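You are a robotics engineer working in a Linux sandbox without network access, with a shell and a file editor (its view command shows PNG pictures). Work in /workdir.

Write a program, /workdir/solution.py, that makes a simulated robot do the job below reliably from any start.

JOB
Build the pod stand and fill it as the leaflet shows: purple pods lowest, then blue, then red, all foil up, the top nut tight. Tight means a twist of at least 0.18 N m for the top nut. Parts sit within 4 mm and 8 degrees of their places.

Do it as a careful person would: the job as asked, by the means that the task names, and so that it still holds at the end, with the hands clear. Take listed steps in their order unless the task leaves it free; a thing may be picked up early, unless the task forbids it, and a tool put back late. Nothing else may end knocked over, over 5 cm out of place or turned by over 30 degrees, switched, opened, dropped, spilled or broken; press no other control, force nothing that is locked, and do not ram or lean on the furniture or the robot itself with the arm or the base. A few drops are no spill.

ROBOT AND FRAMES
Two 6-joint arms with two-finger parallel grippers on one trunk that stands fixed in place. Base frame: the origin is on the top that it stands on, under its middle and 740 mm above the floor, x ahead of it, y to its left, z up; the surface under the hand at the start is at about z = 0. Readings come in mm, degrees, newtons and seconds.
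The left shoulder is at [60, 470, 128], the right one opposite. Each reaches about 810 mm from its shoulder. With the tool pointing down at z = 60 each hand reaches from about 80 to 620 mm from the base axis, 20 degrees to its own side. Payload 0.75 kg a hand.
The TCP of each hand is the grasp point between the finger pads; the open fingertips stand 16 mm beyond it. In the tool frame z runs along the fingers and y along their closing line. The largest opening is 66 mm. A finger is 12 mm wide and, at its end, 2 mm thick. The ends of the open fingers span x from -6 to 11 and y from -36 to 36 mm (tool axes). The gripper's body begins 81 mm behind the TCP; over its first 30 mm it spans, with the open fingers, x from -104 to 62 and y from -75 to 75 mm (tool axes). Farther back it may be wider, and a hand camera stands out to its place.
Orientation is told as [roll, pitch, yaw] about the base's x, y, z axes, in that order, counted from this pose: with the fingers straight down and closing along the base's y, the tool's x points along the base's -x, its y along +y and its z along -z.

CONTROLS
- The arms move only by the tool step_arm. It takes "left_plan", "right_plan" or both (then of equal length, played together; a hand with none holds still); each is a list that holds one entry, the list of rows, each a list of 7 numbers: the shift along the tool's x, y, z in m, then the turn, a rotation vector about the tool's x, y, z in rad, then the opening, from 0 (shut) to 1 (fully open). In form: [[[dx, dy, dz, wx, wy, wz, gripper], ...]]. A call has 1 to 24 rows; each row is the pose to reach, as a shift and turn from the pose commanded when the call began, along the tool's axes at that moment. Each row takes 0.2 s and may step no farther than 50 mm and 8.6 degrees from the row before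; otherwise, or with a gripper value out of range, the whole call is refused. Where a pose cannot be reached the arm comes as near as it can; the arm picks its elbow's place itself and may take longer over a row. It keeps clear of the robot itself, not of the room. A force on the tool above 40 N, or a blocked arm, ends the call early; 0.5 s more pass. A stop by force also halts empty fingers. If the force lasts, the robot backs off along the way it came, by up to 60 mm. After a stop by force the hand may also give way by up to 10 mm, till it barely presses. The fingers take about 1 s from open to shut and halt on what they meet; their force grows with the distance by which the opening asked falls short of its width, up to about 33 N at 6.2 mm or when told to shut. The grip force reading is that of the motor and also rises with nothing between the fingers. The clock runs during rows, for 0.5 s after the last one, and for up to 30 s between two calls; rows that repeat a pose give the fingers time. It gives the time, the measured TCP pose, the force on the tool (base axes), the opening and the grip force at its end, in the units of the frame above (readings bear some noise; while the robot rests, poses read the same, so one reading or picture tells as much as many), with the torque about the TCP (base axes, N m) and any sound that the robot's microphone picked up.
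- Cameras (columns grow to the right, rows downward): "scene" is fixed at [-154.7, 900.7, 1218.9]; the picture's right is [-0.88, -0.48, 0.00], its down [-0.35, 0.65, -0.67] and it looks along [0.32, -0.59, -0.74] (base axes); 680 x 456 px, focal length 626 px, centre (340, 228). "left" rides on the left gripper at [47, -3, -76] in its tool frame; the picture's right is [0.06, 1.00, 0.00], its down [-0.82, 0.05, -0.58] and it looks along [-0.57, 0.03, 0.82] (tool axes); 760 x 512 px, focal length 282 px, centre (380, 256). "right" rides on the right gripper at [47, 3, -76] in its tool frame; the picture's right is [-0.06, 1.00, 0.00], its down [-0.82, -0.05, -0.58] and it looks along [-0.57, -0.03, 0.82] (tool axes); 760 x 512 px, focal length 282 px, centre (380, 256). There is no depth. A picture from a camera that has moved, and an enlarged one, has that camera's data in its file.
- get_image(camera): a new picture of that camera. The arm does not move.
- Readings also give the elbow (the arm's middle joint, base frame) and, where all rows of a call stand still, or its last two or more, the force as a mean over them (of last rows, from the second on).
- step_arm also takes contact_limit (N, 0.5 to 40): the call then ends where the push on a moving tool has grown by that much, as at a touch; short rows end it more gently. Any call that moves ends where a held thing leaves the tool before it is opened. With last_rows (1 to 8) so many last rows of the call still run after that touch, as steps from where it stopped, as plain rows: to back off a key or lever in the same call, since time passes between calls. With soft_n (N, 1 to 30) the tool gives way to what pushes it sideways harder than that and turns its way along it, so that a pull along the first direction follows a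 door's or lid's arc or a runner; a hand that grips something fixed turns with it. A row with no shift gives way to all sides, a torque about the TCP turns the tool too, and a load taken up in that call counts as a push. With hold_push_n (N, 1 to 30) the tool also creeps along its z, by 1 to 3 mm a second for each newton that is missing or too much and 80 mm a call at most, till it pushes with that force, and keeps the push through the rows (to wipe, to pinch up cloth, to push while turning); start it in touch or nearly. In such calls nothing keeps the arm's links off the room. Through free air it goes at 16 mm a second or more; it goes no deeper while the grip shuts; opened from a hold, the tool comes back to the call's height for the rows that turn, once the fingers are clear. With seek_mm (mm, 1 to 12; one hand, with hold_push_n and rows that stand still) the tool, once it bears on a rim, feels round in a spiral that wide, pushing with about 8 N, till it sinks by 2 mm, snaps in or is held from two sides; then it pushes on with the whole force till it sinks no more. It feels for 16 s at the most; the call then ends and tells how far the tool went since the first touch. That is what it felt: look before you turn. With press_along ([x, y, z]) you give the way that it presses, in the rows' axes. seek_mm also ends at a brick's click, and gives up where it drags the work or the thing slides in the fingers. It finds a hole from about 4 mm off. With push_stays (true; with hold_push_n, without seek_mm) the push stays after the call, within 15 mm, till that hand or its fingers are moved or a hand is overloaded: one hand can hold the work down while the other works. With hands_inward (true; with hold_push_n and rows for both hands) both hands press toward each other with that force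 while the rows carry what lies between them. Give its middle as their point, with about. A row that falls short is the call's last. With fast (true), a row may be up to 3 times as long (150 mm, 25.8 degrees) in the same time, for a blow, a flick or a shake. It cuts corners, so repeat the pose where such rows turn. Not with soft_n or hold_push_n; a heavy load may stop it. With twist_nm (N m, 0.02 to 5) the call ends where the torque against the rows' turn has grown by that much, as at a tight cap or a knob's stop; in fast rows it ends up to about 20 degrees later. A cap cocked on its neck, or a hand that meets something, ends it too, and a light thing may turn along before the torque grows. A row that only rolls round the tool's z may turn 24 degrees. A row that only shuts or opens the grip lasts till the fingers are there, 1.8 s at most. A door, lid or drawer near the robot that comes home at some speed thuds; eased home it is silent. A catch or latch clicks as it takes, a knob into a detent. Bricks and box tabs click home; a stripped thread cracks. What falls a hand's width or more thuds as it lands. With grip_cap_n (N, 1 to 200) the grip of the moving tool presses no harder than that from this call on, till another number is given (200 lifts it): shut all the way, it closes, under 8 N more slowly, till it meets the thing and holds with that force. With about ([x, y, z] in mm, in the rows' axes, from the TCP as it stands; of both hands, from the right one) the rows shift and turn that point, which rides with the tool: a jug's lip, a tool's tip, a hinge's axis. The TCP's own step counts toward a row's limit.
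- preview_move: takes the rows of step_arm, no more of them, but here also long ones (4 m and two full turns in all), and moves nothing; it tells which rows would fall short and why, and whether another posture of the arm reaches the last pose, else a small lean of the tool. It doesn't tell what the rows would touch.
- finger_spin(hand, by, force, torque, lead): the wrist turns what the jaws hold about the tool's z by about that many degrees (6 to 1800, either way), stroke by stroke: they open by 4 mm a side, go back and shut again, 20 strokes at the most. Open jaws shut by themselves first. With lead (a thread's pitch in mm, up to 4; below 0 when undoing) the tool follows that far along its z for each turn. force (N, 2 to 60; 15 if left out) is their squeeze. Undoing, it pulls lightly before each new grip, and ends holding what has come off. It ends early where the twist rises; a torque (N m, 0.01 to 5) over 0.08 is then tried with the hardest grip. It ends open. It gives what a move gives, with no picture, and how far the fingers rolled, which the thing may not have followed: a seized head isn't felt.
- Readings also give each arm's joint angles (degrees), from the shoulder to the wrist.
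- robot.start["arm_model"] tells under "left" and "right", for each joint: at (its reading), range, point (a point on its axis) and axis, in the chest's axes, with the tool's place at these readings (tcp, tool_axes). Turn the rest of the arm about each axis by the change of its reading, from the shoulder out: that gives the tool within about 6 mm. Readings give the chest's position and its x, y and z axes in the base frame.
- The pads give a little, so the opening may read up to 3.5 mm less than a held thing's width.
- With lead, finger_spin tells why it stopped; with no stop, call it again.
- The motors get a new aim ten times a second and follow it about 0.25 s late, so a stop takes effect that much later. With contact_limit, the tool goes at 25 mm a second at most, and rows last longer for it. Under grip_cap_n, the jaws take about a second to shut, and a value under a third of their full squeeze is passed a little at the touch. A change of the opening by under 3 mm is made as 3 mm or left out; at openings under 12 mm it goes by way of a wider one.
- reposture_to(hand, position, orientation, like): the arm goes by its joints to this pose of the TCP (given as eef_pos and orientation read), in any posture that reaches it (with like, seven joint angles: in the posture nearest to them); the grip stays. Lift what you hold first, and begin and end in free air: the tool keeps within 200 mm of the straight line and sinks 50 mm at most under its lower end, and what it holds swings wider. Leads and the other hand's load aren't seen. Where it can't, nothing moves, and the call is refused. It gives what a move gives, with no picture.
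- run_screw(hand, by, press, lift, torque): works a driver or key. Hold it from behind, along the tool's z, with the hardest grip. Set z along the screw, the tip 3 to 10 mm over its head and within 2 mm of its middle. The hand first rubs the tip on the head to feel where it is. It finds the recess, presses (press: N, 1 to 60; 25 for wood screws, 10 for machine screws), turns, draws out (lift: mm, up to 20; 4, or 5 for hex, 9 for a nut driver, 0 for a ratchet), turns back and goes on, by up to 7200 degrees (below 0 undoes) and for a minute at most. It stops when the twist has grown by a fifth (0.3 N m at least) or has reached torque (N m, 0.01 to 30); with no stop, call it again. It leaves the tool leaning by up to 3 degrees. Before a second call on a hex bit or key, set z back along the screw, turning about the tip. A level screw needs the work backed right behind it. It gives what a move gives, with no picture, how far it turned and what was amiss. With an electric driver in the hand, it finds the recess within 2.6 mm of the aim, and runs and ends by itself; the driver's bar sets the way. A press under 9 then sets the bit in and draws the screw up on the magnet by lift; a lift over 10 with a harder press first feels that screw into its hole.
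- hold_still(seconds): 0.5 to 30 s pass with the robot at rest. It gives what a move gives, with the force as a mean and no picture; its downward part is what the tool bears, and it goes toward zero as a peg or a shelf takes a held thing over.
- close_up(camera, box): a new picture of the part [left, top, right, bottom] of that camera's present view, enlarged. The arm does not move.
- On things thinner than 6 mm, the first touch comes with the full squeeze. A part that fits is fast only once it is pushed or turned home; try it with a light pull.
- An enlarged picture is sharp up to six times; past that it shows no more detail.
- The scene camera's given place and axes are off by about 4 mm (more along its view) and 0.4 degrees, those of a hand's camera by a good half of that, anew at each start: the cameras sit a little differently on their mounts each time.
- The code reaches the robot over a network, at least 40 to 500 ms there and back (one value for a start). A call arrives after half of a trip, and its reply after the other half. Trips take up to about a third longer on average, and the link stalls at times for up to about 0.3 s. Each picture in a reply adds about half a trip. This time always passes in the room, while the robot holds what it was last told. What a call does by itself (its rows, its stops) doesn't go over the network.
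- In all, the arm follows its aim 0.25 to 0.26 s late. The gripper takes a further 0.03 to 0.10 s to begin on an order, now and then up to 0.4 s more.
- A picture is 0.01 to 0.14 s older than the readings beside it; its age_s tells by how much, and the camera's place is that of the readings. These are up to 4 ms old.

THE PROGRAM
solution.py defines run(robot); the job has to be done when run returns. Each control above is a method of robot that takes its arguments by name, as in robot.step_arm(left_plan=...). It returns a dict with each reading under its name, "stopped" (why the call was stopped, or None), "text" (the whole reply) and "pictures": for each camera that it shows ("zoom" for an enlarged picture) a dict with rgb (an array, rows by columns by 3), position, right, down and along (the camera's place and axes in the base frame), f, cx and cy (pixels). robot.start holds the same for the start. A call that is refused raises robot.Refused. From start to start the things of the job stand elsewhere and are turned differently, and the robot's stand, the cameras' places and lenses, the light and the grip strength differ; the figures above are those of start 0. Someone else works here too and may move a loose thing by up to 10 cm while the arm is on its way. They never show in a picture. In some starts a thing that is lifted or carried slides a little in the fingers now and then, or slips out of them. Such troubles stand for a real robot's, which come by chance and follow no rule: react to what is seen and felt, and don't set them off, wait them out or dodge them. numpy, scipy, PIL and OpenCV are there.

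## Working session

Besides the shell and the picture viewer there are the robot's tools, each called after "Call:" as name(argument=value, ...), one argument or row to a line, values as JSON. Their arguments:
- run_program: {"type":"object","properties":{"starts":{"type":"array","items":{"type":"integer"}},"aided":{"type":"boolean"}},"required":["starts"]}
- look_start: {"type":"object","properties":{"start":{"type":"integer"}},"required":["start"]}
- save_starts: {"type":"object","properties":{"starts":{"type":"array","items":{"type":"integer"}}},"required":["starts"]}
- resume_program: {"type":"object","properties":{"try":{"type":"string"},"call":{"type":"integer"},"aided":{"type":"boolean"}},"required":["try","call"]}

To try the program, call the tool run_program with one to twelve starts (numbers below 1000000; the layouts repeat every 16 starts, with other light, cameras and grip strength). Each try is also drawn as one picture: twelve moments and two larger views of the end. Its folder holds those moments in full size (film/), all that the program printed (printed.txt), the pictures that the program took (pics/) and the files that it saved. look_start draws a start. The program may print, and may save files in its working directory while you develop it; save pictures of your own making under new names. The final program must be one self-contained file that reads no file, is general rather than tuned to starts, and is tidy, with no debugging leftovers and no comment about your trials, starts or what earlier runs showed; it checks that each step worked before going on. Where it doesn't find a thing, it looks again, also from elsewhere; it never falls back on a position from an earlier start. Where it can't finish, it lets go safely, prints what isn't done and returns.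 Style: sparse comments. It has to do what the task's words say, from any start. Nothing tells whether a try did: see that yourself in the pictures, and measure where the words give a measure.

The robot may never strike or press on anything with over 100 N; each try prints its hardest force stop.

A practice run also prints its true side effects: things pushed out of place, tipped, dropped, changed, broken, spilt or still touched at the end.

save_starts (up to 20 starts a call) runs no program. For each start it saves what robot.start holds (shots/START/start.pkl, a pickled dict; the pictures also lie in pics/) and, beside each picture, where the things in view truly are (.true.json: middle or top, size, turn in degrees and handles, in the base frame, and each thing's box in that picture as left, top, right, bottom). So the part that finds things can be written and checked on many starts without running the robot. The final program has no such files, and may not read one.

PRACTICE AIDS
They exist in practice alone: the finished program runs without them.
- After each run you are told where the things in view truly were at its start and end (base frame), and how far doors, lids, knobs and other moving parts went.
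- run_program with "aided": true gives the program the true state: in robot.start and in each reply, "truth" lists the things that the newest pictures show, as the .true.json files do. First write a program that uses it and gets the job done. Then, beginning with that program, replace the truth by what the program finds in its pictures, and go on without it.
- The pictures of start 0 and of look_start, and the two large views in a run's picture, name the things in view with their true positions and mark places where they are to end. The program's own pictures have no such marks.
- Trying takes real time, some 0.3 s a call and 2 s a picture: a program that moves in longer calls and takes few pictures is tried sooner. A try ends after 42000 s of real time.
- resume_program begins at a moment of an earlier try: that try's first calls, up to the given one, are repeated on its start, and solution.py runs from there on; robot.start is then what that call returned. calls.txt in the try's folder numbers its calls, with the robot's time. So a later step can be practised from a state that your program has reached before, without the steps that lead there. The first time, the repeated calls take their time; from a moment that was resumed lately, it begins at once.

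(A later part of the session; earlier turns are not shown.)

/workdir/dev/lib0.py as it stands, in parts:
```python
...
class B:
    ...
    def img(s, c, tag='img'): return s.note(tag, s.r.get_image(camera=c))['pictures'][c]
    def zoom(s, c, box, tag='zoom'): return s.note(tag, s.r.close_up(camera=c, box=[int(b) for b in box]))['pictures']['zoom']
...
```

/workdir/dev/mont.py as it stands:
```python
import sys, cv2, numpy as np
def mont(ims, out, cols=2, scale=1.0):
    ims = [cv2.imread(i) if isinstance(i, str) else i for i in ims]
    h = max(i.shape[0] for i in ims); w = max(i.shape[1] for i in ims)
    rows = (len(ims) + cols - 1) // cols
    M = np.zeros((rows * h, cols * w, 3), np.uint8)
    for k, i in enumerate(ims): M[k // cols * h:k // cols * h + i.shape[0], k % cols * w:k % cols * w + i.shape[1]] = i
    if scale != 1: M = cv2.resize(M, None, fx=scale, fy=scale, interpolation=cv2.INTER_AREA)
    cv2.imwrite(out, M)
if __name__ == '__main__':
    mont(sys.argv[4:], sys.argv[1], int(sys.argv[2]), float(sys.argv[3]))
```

Call:
run_program(
  starts=[13,2],
)

```text
start 13: the program ran to its end; ended at 1 s after 5 calls; force stops 0; side effects: none; picture: runs/006_start13/film.png
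truly, at the start (base frame, mm): pod tier middle [242.0, 228.0, 7.0], turned 148.0 degrees; ristretto coffee pod middle [503.0, -33.0, 14.0], turned 14.0 degrees; ristretto coffee pod middle [201.0, -28.0, 14.0], turned -98.0 degrees; ristretto coffee pod middle [307.0, -337.0, 14.0], turned -162.0 degrees; ristretto coffee pod middle [408.0, -253.0, 14.0], turned 57.0 degrees; post middle [379.0, 356.0, 37.0], turned -173.0 degrees; pod tier middle [245.0, 457.0, 7.0], turned -141.0 degrees; lungo coffee pod middle [190.0, -366.0, 14.0], turned 14.0 degrees; lungo coffee pod middle [402.0, -468.0, 14.0], turned -123.0 degrees; lungo coffee pod middle [304.0, -156.0, 14.0], turned -109.0 degrees; lungo coffee pod middle [402.0, -346.0, 14.0], turned 72.0 degrees; post middle [203.0, 55.0, 37.0], turned -110.0 degrees; pod tier middle [464.0, 204.0, 7.0], turned -8.0 degrees; decaf coffee pod middle [470.0, -467.0, 14.0], turned 69.0 degrees; decaf coffee pod middle [181.0, -261.0, 14.0], turned 115.0 degrees; decaf coffee pod middle [118.0, -99.0, 14.0], turned 4.0 degrees
truly, at the end (base frame, mm): pod tier middle [242.0, 228.0, 7.0], turned 148.0 degrees; ristretto coffee pod middle [503.0, -33.0, 14.0], turned 14.0 degrees; ristretto coffee pod middle [201.0, -28.0, 14.0], turned -98.0 degrees; ristretto coffee pod middle [307.0, -337.0, 14.0], turned -162.0 degrees; ristretto coffee pod middle [408.0, -253.0, 14.0], turned 57.0 degrees; post middle [379.0, 356.0, 37.0], turned -173.0 degrees; pod tier middle [245.0, 457.0, 7.0], turned -141.0 degrees; lungo coffee pod middle [190.0, -366.0, 14.0], turned 14.0 degrees; lungo coffee pod middle [402.0, -468.0, 14.0], turned -123.0 degrees; lungo coffee pod middle [304.0, -156.0, 14.0], turned -109.0 degrees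; lungo coffee pod middle [402.0, -346.0, 14.0], turned 72.0 degrees; post middle [203.0, 55.0, 37.0], turned -110.0 degrees; pod tier middle [464.0, 204.0, 7.0], turned -8.0 degrees; decaf coffee pod middle [470.0, -467.0, 14.0], turned 69.0 degrees; decaf coffee pod middle [181.0, -261.0, 14.0], turned 115.0 degrees; decaf coffee pod middle [118.0, -99.0, 14.0], turned 4.0 degrees

start 2: the program ran to its end; ended at 37 s after 23 calls; force stops 0; side effects: none; picture: runs/006_start2/film.png
truly, at the start (base frame, mm): pod tier middle [146.0, 218.0, 7.0], turned 111.0 degrees; ristretto coffee pod middle [92.0, -331.0, 14.0], turned 45.0 degrees; ristretto coffee pod middle [495.0, -125.0, 14.0], turned 56.0 degrees; ristretto coffee pod middle [509.0, -364.0, 14.0], turned 31.0 degrees; ristretto coffee pod middle [298.0, -328.0, 14.0], turned -21.0 degrees; post middle [276.0, 91.0, 37.0], turned 174.0 degrees; pod tier middle [258.0, 414.0, 7.0], turned -163.0 degrees; lungo coffee pod middle [433.0, -363.0, 14.0], turned -66.0 degrees; lungo coffee pod middle [231.0, -183.0, 14.0], turned 60.0 degrees; lungo coffee pod middle [337.0, -206.0, 14.0], turned -148.0 degrees; lungo coffee pod middle [486.0, -438.0, 14.0], turned 81.0 degrees; post middle [377.0, 165.0, 37.0], turned -133.0 degrees; pod tier middle [619.0, 53.0, 7.0], turned 83.0 degrees; decaf coffee pod middle [329.0, -478.0, 14.0], turned 112.0 degrees; decaf coffee pod middle [389.0, -445.0, 14.0], turned 87.0 degrees; decaf coffee pod middle [480.0, -196.0, 14.0], turned -84.0 degrees
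truly, at the end (base frame, mm): pod tier middle [146.0, 218.0, 7.0], turned 111.0 degrees; ristretto coffee pod middle [92.0, -331.0, 14.0], turned 45.0 degrees; ristretto coffee pod middle [495.0, -125.0, 14.0], turned 56.0 degrees; ristretto coffee pod middle [509.0, -364.0, 14.0], turned 31.0 degrees; ristretto coffee pod middle [298.0, -328.0, 14.0], turned -21.0 degrees; post middle [276.0, 91.0, 37.0], turned 174.0 degrees; pod tier middle [258.0, 414.0, 7.0], turned -163.0 degrees; lungo coffee pod middle [433.0, -363.0, 14.0], turned -66.0 degrees; lungo coffee pod middle [231.0, -183.0, 14.0], turned 60.0 degrees; lungo coffee pod middle [337.0, -206.0, 14.0], turned -148.0 degrees; lungo coffee pod middle [486.0, -438.0, 14.0], turned 81.0 degrees; post middle [377.0, 165.0, 37.0], turned -133.0 degrees; pod tier middle [619.0, 53.0, 7.0], turned 83.0 degrees; decaf coffee pod middle [329.0, -478.0, 14.0], turned 112.0 degrees; decaf coffee pod middle [480.0, -196.0, 14.0], turned -84.0 degrees; decaf coffee pod middle [444.0, -271.0, 14.0], turned 61.0 degrees
  !! stopped in row 6 (right hand): the arm was blocked (upper arm on something outside); the commanded pose is now the measured one []
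  !! stopped in row 4 (right hand): the arm was blocked (upper arm on something outside); the commanded pose is now the measured one []
toppost right [137.7, -275.8, 103.8] [1.9, -26.5, 82.8] F [-0.8, -2.7, -2.4] M [0.08, -0.01, -0.04] w 66.1 0.1 t 13.7
nut right [348.7, -157.0, 74.4] [-0.5, -45.8, 60.4] F [-0.5, 1.4, 2.1] M [-0.04, -0.03, -0.08] w 66.1 0.1 t 21.2
  !! None ["left hand out of reach, approached as far as the arm can: row 7 (row 7: the arm can't take that pose from this posture; short by 19.0 mm and 4.0 degrees)"]
  !! None ["left hand out of reach, approached as far as the arm can: row 1 (row 1: the arm can't take that pose from this posture; short by 18.0 mm and 3.0 degrees)"]
lid left [393.1, 447.6, 64.6] [-0.2, -41.9, 0.5] F [0.8, 0.9, 0.3] M [-0.06, -0.03, -0.08] w 66.1 0.1 t 30.2
  !! None ["left hand out of reach, approached as far as the arm can: row 1 (row 1: the arm can't take that pose from this posture; short by 13.0 mm and 6.0 degrees)"]
  !! None ["left hand out of reach, approached as far as the arm can: row 1 (row 1: the arm can't take that pose from this posture; short by 9.0 mm and 3.0 degrees)"]
  !! None ["left hand out of reach, approached as far as the arm can: row 1 (row 1: the arm can't take that pose from this posture; short by 19.0 mm and 6.0 degrees)"]
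tier left [374.8, 435.7, 61.0] [1.4, -40.8, -6.9] F [5.1, 0.6, -0.8] M [0.04, 0.07, 0.06] w 66.1 0.0 t 35.4
```

```bash
cd /workdir; python3 dev/mont.py /tmp/a.png 2 1 runs/006_start13/pics/00{1,2,3,4}_zoom.png; z=(runs/006_start2/pics/*zoom.png); python3 dev/mont.py /tmp/b.png 2 0.9 ${z[@]:0:3} runs/006_start2/pics/003_scene.png; python3 -c "
import pickle
for t,r in pickle.load(open('runs/006_start2/log.pkl','rb')):
    if t=='move': print(r['right_joint angles'],r['right_elbow'],r['left_joint angles'])
"
```

```text
[23.6, 3.6, 0.0, 88.6, 0.0, 89.1, 23.4] [132.2, -439.0, 424.0] [-9.7, -31.8, 0.0, 125.1, 1.0, 86.8, -10.0]
[27.6, -31.6, 0.0, 124.6, 0.0, 86.4, 27.6] [-34.2, -519.1, 415.0] [-9.7, -31.8, 0.0, 125.1, 1.0, 86.8, -10.0]
[62.8, -32.0, 0.0, 125.2, -0.4, 87.7, -16.8] [9.9, -566.9, 414.0] [-9.7, -31.8, 0.0, 125.1, 1.0, 86.8, -10.0]
[58.0, -39.7, 0.0, 144.0, 9.7, 59.4, -28.1] [-17.2, -594.1, 396.9] [-9.7, -31.8, 0.0, 125.1, 1.0, 86.7, -9.9]
[55.1, -40.6, 0.0, 152.5, 19.0, 46.7, -38.8] [-26.0, -592.8, 394.9] [-9.7, -31.8, 0.0, 125.1, 1.0, 86.7, -9.9]
[62.4, -31.9, 0.0, 124.6, -0.1, 87.3, -18.1] [10.0, -565.9, 414.0] [-9.7, -31.8, 0.0, 125.1, 1.0, 86.7, -9.9]
[41.9, 2.7, 0.0, 131.8, 79.2, 13.1, -91.8] [114.9, -421.2, 425.0] [-9.7, -31.8, 0.0, 125.1, 1.0, 86.7, -9.9]
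[41.2, 2.8, 0.0, 131.8, 85.4, 13.2, -99.0] [116.0, -421.1, 425.1] [-9.7, -31.8, 0.0, 125.1, 1.0, 86.7, -9.9]
[35.1, -11.9, 0.0, 110.1, 0.1, 82.7, 34.6] [57.1, -472.2, 434.0] [-9.7, -31.8, 0.0, 125.1, 1.0, 86.7, -9.9]
[35.1, -11.9, 0.0, 110.1, 0.1, 82.7, 34.6] [57.1, -472.2, 434.0] [6.3, -12.3, 0.0, 148.9, -64.2, 4.6, 68.4]
[35.1, -11.9, 0.0, 110.1, 0.1, 82.7, 34.6] [57.1, -472.2, 434.0] [6.5, -11.7, 0.0, 148.9, -76.3, 4.7, 81.5]
[35.1, -11.9, 0.0, 110.1, 0.1, 82.7, 34.6] [57.1, -472.2, 434.0] [6.9, -11.6, 0.0, 149.0, -63.6, 4.9, 67.5]
[35.1, -11.9, 0.0, 110.1, 0.1, 82.7, 34.6] [57.1, -472.2, 434.0] [7.0, -13.8, 0.0, 151.3, -49.2, 2.5, 49.9]
[35.1, -11.9, 0.0, 110.1, 0.1, 82.7, 34.6] [57.1, -472.2, 434.0] [7.1, -14.3, 0.0, 151.8, -40.4, 2.3, 40.5][ WARN:0@0.041] global loadsave.cpp:275 findDecoder imread_('runs/006_start2/pics/003_scene.png'): can't open/read file: check file path/integrity
Traceback (most recent call last):
  File "/workdir/dev/mont.py", line 11, in <module>
    mont(sys.argv[4:], sys.argv[1], int(sys.argv[2]), float(sys.argv[3]))
    ~~~~^^^^^^^^^^^^^^^^^^^^^^^^^^^^^^^^^^^^^^^^^^^^^^^^^^^^^^^^^^^^^^^^^
  File "/workdir/dev/mont.py", line 4, in mont
    h = max(i.shape[0] for i in ims); w = max(i.shape[1] for i in ims)
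  File "/workdir/dev/mont.py", line 4, in <genexpr>
    h = max(i.shape[0] for i in ims); w = max(i.shape[1] for i in ims)
            ^^^^^^^
AttributeError: 'NoneType' object has no attribute 'shape'
```

View /tmp/a.png

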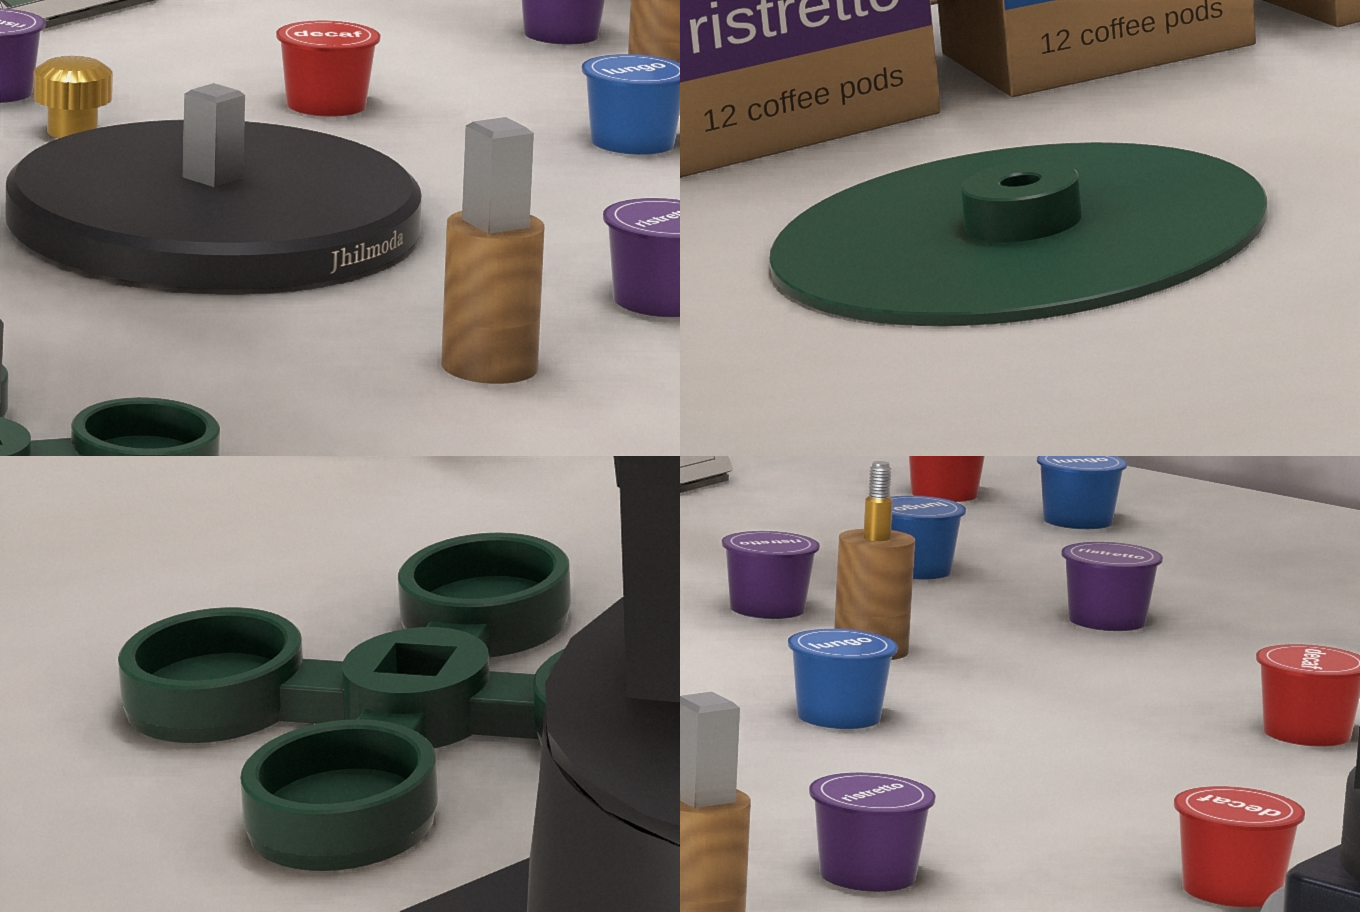

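View /tmp/b.png

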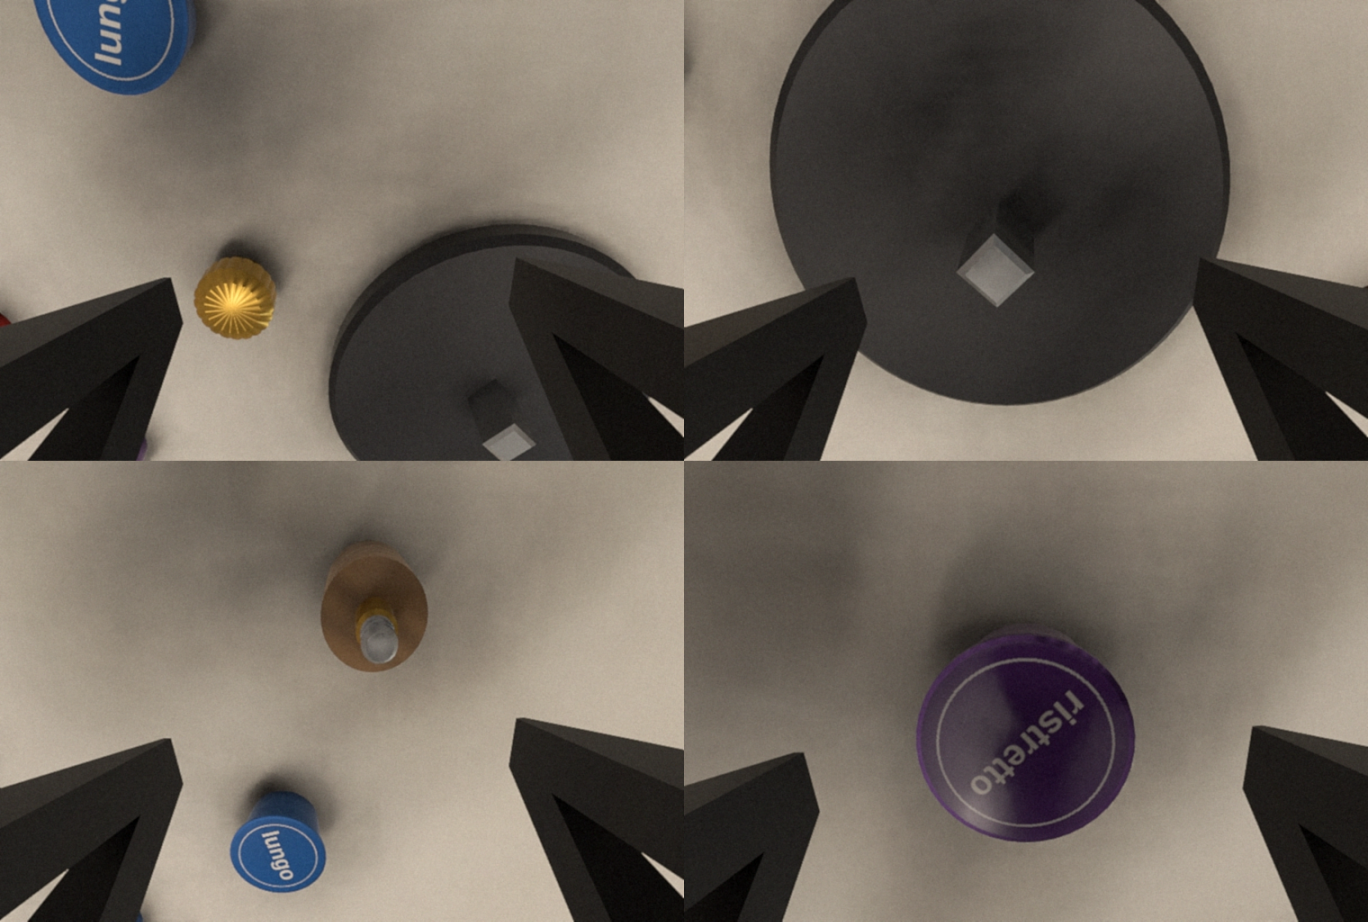

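```bash
cd /workdir
cat > dev/meas.py <<'EOF'
import json, cv2, numpy as np, sys
sys.path.insert(0,'/workdir/dev')
class Cam:
    def __init__(s, p):
        s.pos=np.array(p['position'],float); R=np.array([p['right'],p['down'],p['along']],float)
        u,_,v=np.linalg.svd(R); s.R=u@v; s.f=p['f']; s.c=np.array([p['cx'],p['cy']]); s.img=p['rgb']
    def proj(s,P):
        Q=(np.asarray(P,float)-s.pos)@s.R.T; return s.f*Q[...,:2]/Q[...,2:]+s.c
    def back(s,uv,z):
        d=np.append((np.array(uv,float)-s.c)/s.f,1)@s.R; return s.pos+d*(z-s.pos[2])/d[2]
def load(path):
    p=json.load(open(path+'.json')); p['rgb']=cv2.imread(path+'.png')[...,::-1].copy(); return Cam(p)
EOF
python3 - <<'EOF'
import sys; sys.path.insert(0,'/workdir/dev')
import cv2, numpy as np
from mont import mont
def crop(f,x,y,w,h,s):
    im=cv2.imread(f)[y:y+h,x:x+w]; im=cv2.resize(im,None,fx=s,fy=s,interpolation=cv2.INTER_CUBIC); return im
import glob
z=sorted(glob.glob('/workdir/runs/006_start2/pics/*zoom.png')); print(z)
mont(z[:3]+glob.glob('/workdir/runs/006_start2/pics/0*scene.png')[-1:],'/tmp/b.png',2,0.9)
EOF
```

```text
['/workdir/runs/006_start2/pics/010_zoom.png', '/workdir/runs/006_start2/pics/016_zoom.png', '/workdir/runs/006_start2/pics/022_zoom.png', '/workdir/runs/006_start2/pics/028_zoom.png']
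```

View /tmp/b.png

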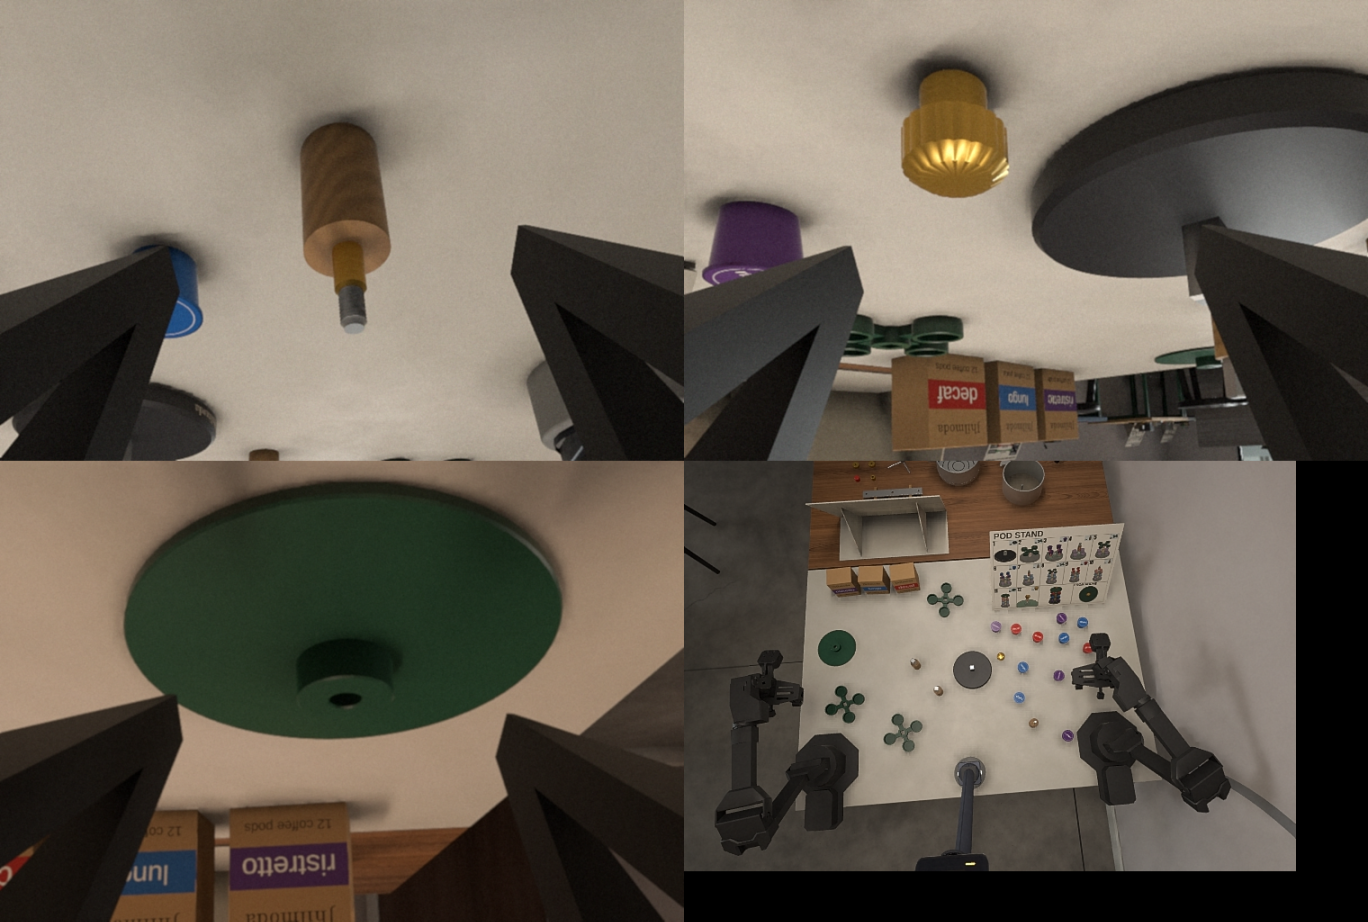

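```bash
cd /workdir; cat > dev/shape0.py <<'EOF'
import numpy as np, cv2
from scipy.ndimage import gaussian_filter1d
def unit(v): return v / np.linalg.norm(v, axis=-1, keepdims=True)
def rz(a):
    c, s = np.cos(a), np.sin(a); return np.array([[c, -s, 0], [s, c, 0], [0, 0, 1.]])
class Shape:
    def __init__(s): s.solids, s.cones, s.parts = [], [], []
    def _solid(s, N, d, c, r): s.solids.append((np.array(N), np.array(d), np.array(c, float), r))
    def lathe(s, profile, at=(0, 0), creases=(), n=64, solid=True):
        """profile: (r, z) from the bottom outside over the top inwards."""
        pr = np.array(profile, float); o = np.array([at[0], at[1], 0.])
        seg = unit(np.diff(pr, axis=0)); nrm = np.c_[seg[:, 1], -seg[:, 0]]
        a = (np.arange(n) + .5) * 2 * np.pi / n
        e = np.c_[np.cos(a), np.sin(a), 0 * a]; t = np.c_[-np.sin(a), np.cos(a), 0 * a]; up = np.array([0, 0, 1.])
        for i in range(1, len(pr) - 1):
            convex = seg[i - 1, 0] * seg[i, 1] - seg[i - 1, 1] * seg[i, 0] > 0
            if convex or i in creases:
                s.parts.append((o + pr[i, 0] * e + pr[i, 1] * up, t, nrm[i - 1, 0] * e + nrm[i - 1, 1] * up, nrm[i, 0] * e + nrm[i, 1] * up, np.full(n, i in creases)))
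        b = np.arange(24) * np.pi / 12; eb = np.c_[np.cos(b), np.sin(b), 0 * b]
        for i in range(len(pr) - 1):
            (r0, z0), (r1, z1) = pr[i], pr[i + 1]
            if z1 > z0 + .01:
                if z1 - z0 > 3: s.cones.append((o, r0, z0, r1, z1))
                if solid:
                    N = nrm[i, 0] * eb + nrm[i, 1] * up
                    d = N @ o + nrm[i, 0] * r0 * .985 + nrm[i, 1] * z0 - .05
                    s._solid(np.r_[N, [up, -up]], np.r_[d, z1 - .02, -z0 - .02], o + up * (z0 + z1) / 2, np.hypot(max(r0, r1), (z1 - z0) / 2))
        return s
    def block(s, levels, at=(0, 0), yaw=0, creases=(), n=8, solid=True):
        """levels: (half x, half y, z) from the bottom up."""
        R = rz(yaw); o = np.array([at[0], at[1], 0.]); up = np.array([0, 0, 1.])
        V = [np.array([[a, -b, z], [a, b, z], [-a, b, z], [-a, -b, z]]) @ R.T + o for a, b, z in levels]
        F = [unit(np.cross(np.roll(A, -1, 0) - A, B - A)) for A, B in zip(V, V[1:])]
        u = ((np.arange(n) + 1) / (n + 1))[:, None]
        def edge(A, B, na, nb, cr): s.parts.append((A + u * (B - A), np.tile(unit(B - A), (n, 1)), np.tile(na, (n, 1)), np.tile(nb, (n, 1)), np.full(n, cr)))
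        G = [np.tile(-up, (4, 1))] + F + [np.tile(up, (4, 1))]
        for i, A in enumerate(V):
            for k in range(4):
                edge(A[k], A[(k + 1) % 4], G[i][k], G[i + 1][k], i in creases)
                if i < len(F) and V[i + 1][0, 2] - A[0, 2] > 3: edge(A[k], V[i + 1][k], F[i][k], F[i][k - 1], False)
        if solid:
            N = np.vstack(F + [up, -up]); allv = np.vstack(V); c = allv.mean(0)
            s._solid(N, (N @ allv.T).max(1) - .05, c, np.linalg.norm(allv - c, axis=1).max())
        return s
    def hole(s, half, z, yaw=0, n=8):
        R = rz(yaw); V = np.array([[half, -half, z], [half, half, z], [-half, half, z], [-half, -half, z]]) @ R.T
        u = ((np.arange(n) + 1) / (n + 1))[:, None]
        for k in range(4):
            A, B = V[k], V[(k + 1) % 4]; t = unit(B - A)
            s.parts.append((A + u * (B - A), np.tile(t, (n, 1)), np.tile([0, 0, 1.], (n, 1)), np.tile(np.cross([0, 0, 1.], t), (n, 1)), np.full(n, True)))
        return s
    def contour(s, c):
        P, T, Na, Nb, cr = [np.concatenate(x) for x in zip(*s.parts)]
        fa = ((c - P) * Na).sum(1) > 0; fb = ((c - P) * Nb).sum(1) > 0
        on = (fa != fb) | (cr & fa)
        Ps, Ts = [P], [T]; u = ((np.arange(10) + 1) / 11)[:, None]; ons = [on]
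        for o, r0, z0, r1, z1 in s.cones:
            v = c - o; D = np.hypot(v[0], v[1]); k = (r0 + (r1 - r0) * (v[2] - z0) / (z1 - z0)) / max(D, 1e-6)
            for sg in (-1, 1):
                a = np.arctan2(v[1], v[0]) + sg * np.arccos(np.clip(k, -1, 1)); e = np.array([np.cos(a), np.sin(a), 0])
                A = o + r0 * e + [0, 0, z0]; B = o + r1 * e + [0, 0, z1]
                Ps.append(A + u * (B - A)); Ts.append(np.tile(unit(B - A), (10, 1))); ons.append(np.full(10, abs(k) < 1))
        return np.vstack(Ps), np.vstack(Ts), np.concatenate(ons)
    def hides(s, c, P):
        out = np.zeros(len(P), bool); D = P - c; U = unit(D)
        for N, d, m, r in s.solids:
            w = m - c; near = np.flatnonzero((w @ w - (U @ w) ** 2 < r * r) & ~out)
            if not len(near): continue
            den = D[near] @ N.T; num = d - N @ c
            t = num / np.where(np.abs(den) < 1e-9, 1e-9, den)
            lo = np.where(den < 0, t, 0).max(1); hi = np.where(den >= 0, t, 1).min(1)
            out[near] = lo < hi
        return out
def find_edges(img, uv, nrm, reach, sig=1.0):
    st = np.arange(-reach - 4, reach + 4.01, .5); tan = np.c_[-nrm[:, 1], nrm[:, 0]]
    prof = 0
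    for k in (-1, 0, 1):
        q = (uv + k * tan - .5)[:, None] + st[None, :, None] * nrm[:, None]
        prof = prof + cv2.remap(img, q[..., 0].astype(np.float32), q[..., 1].astype(np.float32), cv2.INTER_LINEAR, borderMode=cv2.BORDER_REPLICATE) / 3
    g = np.linalg.norm(gaussian_filter1d(prof, 2 * sig, axis=1, order=1), axis=2) * 2
    pk = np.zeros_like(g, bool); pk[:, 1:-1] = (g[:, 1:-1] >= g[:, :-2]) & (g[:, 1:-1] > g[:, 2:]); pk &= np.abs(st) <= reach
    sc = np.where(pk, g * np.exp(-.5 * (st / reach * 1.3) ** 2), 0); i = sc.argmax(1).clip(1, len(st) - 2); k = np.arange(len(i))
    a, b, c = g[k, i - 1], g[k, i], g[k, i + 1]
    return st[i] + .25 * (a - c) / np.minimum(a - 2 * b + c, -1e-9), np.where(pk[k, i], b, 0)
EOF
cat > dev/m1.py <<'EOF'
import sys; sys.path.insert(0,'/workdir/dev')
from meas import *; from shape0 import *; from mont import mont
from scipy.optimize import least_squares
from scipy.spatial.transform import Rotation as Rot
def pod(a): return Shape().lathe([(0,0),(a[0],0),(a[1],a[3]-a[4]),(a[2],a[3]-a[4]),(a[2],a[3]),(0,a[3])])
def post(a): return Shape().lathe([(0,0),(a[0],0),(a[0],a[1]),(0,a[1])]).block([(a[2],a[2],a[1]),(a[2],a[2],a[3]-a[5]),(a[2]-a[4],a[2]-a[4],a[3])],creases=(1,2))
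def base(a): return Shape().lathe([(0,0),(a[0],0),(a[0],a[1]-a[3]),(a[0]-a[2],a[1]),(0,a[1])],creases=(2,3),n=128).block([(a[4],a[4],a[1]),(a[4],a[4],a[5]-1.5),(a[4]-1.5,a[4]-1.5,a[5])],creases=(1,2))
def lid(a): return Shape().lathe([(0,0),(a[0],0),(a[0],a[1]),(a[2],a[1]),(a[2],a[3]),(a[4],a[3]),(a[4],0)],creases=(3,4,5),n=96)
def top(a): return Shape().lathe([(0,0),(a[0],0),(a[0],a[1]),(a[2],a[1]),(a[2],a[3]),(a[4],a[3]),(a[4],a[5]-.7),(a[4]-.7,a[5]),(0,a[5])],creases=(2,))
def nut(a): return Shape().lathe([(0,0),(a[0],0),(a[0],a[1]),(a[2],a[1]),(a[2],a[3]),(a[4],a[5]),(0,a[5])])
def tier(a):
    s=Shape()
    for k in range(4):
        e=rz(k*np.pi/2)[:2,0]
        s.lathe([(0,0),(a[1]-1,0),(a[1],1),(a[1],a[3]-1),(a[1]-1,a[3]),(a[2],a[3]),(a[2],a[4]),(0,a[4])],at=a[0]*e,creases=(5,6))
        s.block([(9,a[7],0),(9,a[7],a[8])],at=23*e,yaw=k*np.pi/2,creases=(1,))
    return s.lathe([(0,0),(a[5],0),(a[5],a[6]),(0,a[6])],creases=(2,)).hole(a[9],a[6],np.pi/4)
def fit(make,a0,views,tag,fixed=()):
    # views: cam, x, y, yaw, free camera tilt
    na=len(a0); x=np.r_[a0,np.concatenate([[v[1],v[2],np.radians(v[3]),0,0,0] for v in views])]; x0=x.copy()
    imgs=[np.sqrt(v[0].img.astype(np.float32)) for v in views]
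    def pts(x,c0=None):
        sh=make(x[:na]); out=[]
        for k,v in enumerate(views):
            q=x[na+6*k:na+6*k+6]; R=Rot.from_rotvec([q[4],q[5],0]).as_matrix()@rz(q[2]); t=q[[0,1,3]]
            c=R.T@(v[0].pos-t); P,T,on=sh.contour(c); out.append((P@R.T+t,T@R.T,on,sh,c,P))
        return out
    for reach in (14,10,7,5,3,3,2,2):
        tg=[]
        for (W,T,on,sh,c,P),v,im in zip(pts(x),views,imgs):
            uv=v[0].proj(W); t=unit(v[0].proj(W+.1*T)-uv); n=np.c_[-t[:,1],t[:,0]]
            ok=on&~sh.hides(c,P)&(uv>8).all(1)&(uv[:,0]<im.shape[1]-8)&(uv[:,1]<im.shape[0]-8)
            d,g=find_edges(im,uv,n,reach); ok&=g>.12
            tg.append((ok,uv+d[:,None]*n,n,np.minimum(g,.6)/.6))
        def res(x):
            r=[((v[0].proj(p[0][ok])-u[ok])*n[ok]).sum(1)*w[ok] for p,v,(ok,u,n,w) in zip(pts(x),views,tg)]
            return np.concatenate(r)
        sg=np.r_[[1e-3 if i in fixed else 2 for i in range(na)],np.concatenate([[30,30,1]+([10,.1,.1] if v[4] else [.5,.002,.002]) for v in views])]
        sc=max(.5,reach/5)
        def f(x):
            r=res(x); return np.r_[np.sign(r)*sc*np.sqrt(np.log1p((r/sc)**2)),(x-x0)/sg]
        x=least_squares(f,x,max_nfev=6,x_scale=sg).x
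    print(tag,np.round(x[:na],2),'med',np.round(np.median(np.abs(res(x))),2)); 
    for k in range(len(views)):
        q=x[na+6*k:na+6*k+6]; print('    ',np.round(q[[0,1,3]],1),np.round(np.degrees(q[[2,4,5]]),1))
    out=[]
    for (W,T,on,sh,c,P),v in zip(pts(x),views):
        uv=v[0].proj(W[on&~sh.hides(c,P)]); lo=np.maximum(uv.min(0)-15,0).astype(int); hi=(uv.max(0)+15).astype(int)
        im=v[0].img[lo[1]:hi[1],lo[0]:hi[0],::-1]; s=min(440/im.shape[1],330/im.shape[0]); im=cv2.resize(im,None,fx=s,fy=s,interpolation=cv2.INTER_CUBIC)
        for p in (uv-lo)*s-.5: cv2.circle(im,(int(p[0]*16),int(p[1]*16)),14,(0,255,255),-1,cv2.LINE_AA,4)
        out.append(im)
    return out
S=lambda k: load(f'/workdir/runs/006_start13/pics/00{k}_zoom')
Z=lambda k: load(f'/workdir/runs/005_start2/pics/{k:03d}_zoom')
Y=lambda k: load(f'/workdir/runs/006_start2/pics/{k:03d}_zoom')
def V(c,uv,z,yaw=0,free=False): p=c.back(uv,z); return (c,p[0],p[1],yaw,free)
def H(c,u,v,z,yaw=0): return V(c,((u%684)/.9,(v%461)/.9),z,yaw,True)
o=[]
o+=fit(pod,[14.5,17,19,27,1.2],[V(S(4),(192,336),27),V(S(4),(162,183),27),V(S(4),(560,348),27),V(S(1),(328,33),27)],'pod')[:1]
o+=fit(post,[14,44,7,74,1.5,1.5],[V(S(1),(499,125),74,-110),H(Z(4),296,300,74,-133)],'post')
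o+=fit(base,[65,16,2,2,7,46],[V(S(1),(214,90),46,10),H(Z(32),995,270,46,4)],'base')
o+=fit(lid,[65,3,15,14,5],[V(S(2),(341,179),14),H(Z(21),1042,762,14)],'lid')
o+=fit(top,[14,44,4.5,59,3.8,73],[V(S(4),(200,9),73),H(Y(10),353,328,73)],'top')
o+=fit(nut,[8.5,11,13,21,6,25],[V(S(1),(73,61),25),H(Y(16),955,176,25)],'nut')
o+=fit(tier,[48,20,16.5,14,4,16,14,7,10,7.5],[V(S(3),(417,202),14,-141),H(Z(15),265,582,14,111)],'tier')
mont(o,'/tmp/a.png',4,.85)
EOF
time python3 dev/m1.py
```

```text
Traceback (most recent call last):
  File "/workdir/dev/m1.py", line 59, in <module>
    o+=fit(pod,[14.5,17,19,27,1.2],[V(S(4),(192,336),27),V(S(4),(162,183),27),V(S(4),(560,348),27),V(S(1),(328,33),27)],'pod')[:1]
       ~~~^^^^^^^^^^^^^^^^^^^^^^^^^^^^^^^^^^^^^^^^^^^^^^^^^^^^^^^^^^^^^^^^^^^^^^^^^^^^^^^^^^^^^^^^^^^^^^^^^^^^^^^^^^^^^^^^^^^^
  File "/workdir/dev/m1.py", line 42, in fit
    x=least_squares(f,x,max_nfev=6,x_scale=sg).x
      ~~~~~~~~~~~~~^^^^^^^^^^^^^^^^^^^^^^^^^^^
  File "/workdir/dev/m1.py", line 41, in f
    r=res(x); return np.r_[np.sign(r)*sc*np.sqrt(np.log1p((r/sc)**2)),(x-x0)/sg]
  File "/workdir/dev/m1.py", line 36, in res
    r=[((v[0].proj(p[0][ok])-u[ok])*n[ok]).sum(1)*w[ok] for p,v,(ok,u,n,w) in zip(pts(x),views,tg)]
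                   ~~~~^^^^
IndexError: boolean index did not match indexed array along axis 0; size of axis is 84 but size of corresponding boolean axis is 212

real	0m1.204s
user	0m0.743s
sys	0m0.181s
```

View /tmp/a.png

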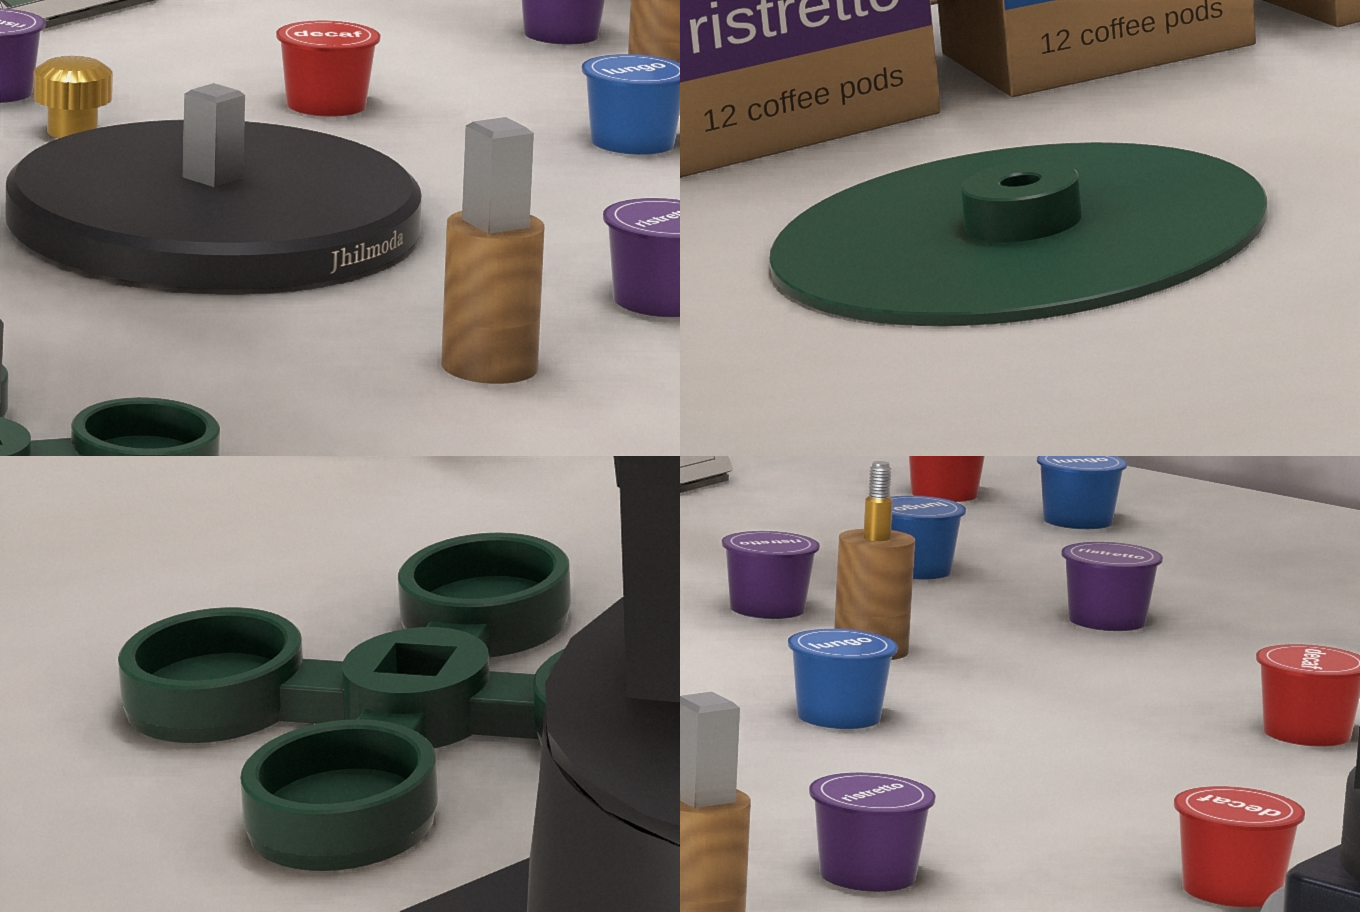

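```bash
cd /workdir; python3 - <<'EOF'
s=open('dev/shape0.py').read()
s=s.replace("""            if convex or i in creases:
                s.parts.append((o + pr[i, 0] * e + pr[i, 1] * up, t, nrm[i - 1, 0] * e + nrm[i - 1, 1] * up, nrm[i, 0] * e + nrm[i, 1] * up, np.full(n, i in creases)))""",
"""            k = float(convex or i in creases)
            s.parts.append((o + pr[i, 0] * e + pr[i, 1] * up, t, k * (nrm[i - 1, 0] * e + nrm[i - 1, 1] * up), k * (nrm[i, 0] * e + nrm[i, 1] * up), np.full(n, i in creases)))""")
s=s.replace("if z1 - z0 > 3: s.cones.append","if i not in flat: s.cones.append").replace("creases=(), n=64, solid=True)","creases=(), n=64, solid=True, flat=())")
s=s.replace("and V[i + 1][0, 2] - A[0, 2] > 3","and i == 0")
open('dev/shape0.py','w').write(s)
s=open('dev/m1.py').read()
s=s.replace("(a[2],a[3]-a[4]),(a[2],a[3]),(0,a[3])])","(a[2],a[3]-a[4]),(a[2],a[3]),(0,a[3])],flat=(3,))").replace("'pod')","'pod',(4,))").replace("creases=(2,3),n=128)","creases=(2,3),n=128,flat=(2,))").replace("creases=(3,4,5),n=96)","creases=(3,4,5),n=96,flat=(1,))").replace("creases=(5,6))","creases=(5,6),flat=(1,3))").replace("creases=(2,))\ndef nut","creases=(2,),flat=(6,))\ndef nut")
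s=s.replace("max_nfev=6,x_scale=sg","max_nfev=8,x_scale=np.minimum(sg,.3)")
open('dev/m1.py','w').write(s)
EOF
rm /tmp/a.png; time python3 dev/m1.py
```

```text
pod [14.24 17.54 17.7  27.9   1.2 ] med 0.26
     [ 2.11e+02 -3.06e+01  1.00e-01] [-1.   0.1  0. ]
     [ 315.5 -160.2    0. ] [-0.4  0.1  0. ]
     [ 1.273e+02 -1.018e+02 -1.000e-01] [-0.1  0.1  0. ]
     [ 4.203e+02 -1.153e+02 -1.000e-01] [3.9 0.1 0. ]
post [13.98 44.27  7.07 74.41  1.5   1.5 ] med 0.08
     [212.8  52.6   0. ] [-110.3    0.    -0. ]
     [373.4 149.5  -1.2] [-129.3   -4.3    0.6]
base [6.663e+01 1.721e+01 3.000e-02 2.000e-02 7.090e+00 4.726e+01] med 0.22
     [354.   19.3   0. ] [0.7 0.3 0.3]
     [ 3.428e+02 -3.180e+01 -3.000e-01] [ 2.3 -0.5  1.2]
lid [68.54  0.89 16.09 13.44  5.61] med 0.26
     [5.685e+02 4.379e+02 1.000e-01] [-9.2  0.  -0.1]
     [470.5 444.5  -2.5] [ 0.2 -3.7 -1.9]
top [13.99 44.26  4.86 59.1   3.82 70.47] med 0.18
     [ 3.580e+02 -2.396e+02 -1.000e-01] [-2.6 -0.  -0. ]
     [ 141.1 -222.8   -0.5] [ 3.7  0.3 -0.5]
nut [ 9.07 12.48 13.98 22.53  9.78 25.59] med 0.15
     [460.8 -22.8   0. ] [-0.6 -0.   0. ]
     [ 384.2 -133.     0.6] [-4.8 -0.1 -1. ]
tier [48.35 19.94 16.35 13.59  4.   16.19 14.13  6.77  8.9   7.07] med 0.34
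     [254.9 456.4   0. ] [-140.7    0.    -0. ]
     [135.9 201.1  -2. ] [ 1.148e+02 -1.000e-01  1.400e+00]
real	0m13.095s
user	0m19.215s
sys	0m0.259s
```

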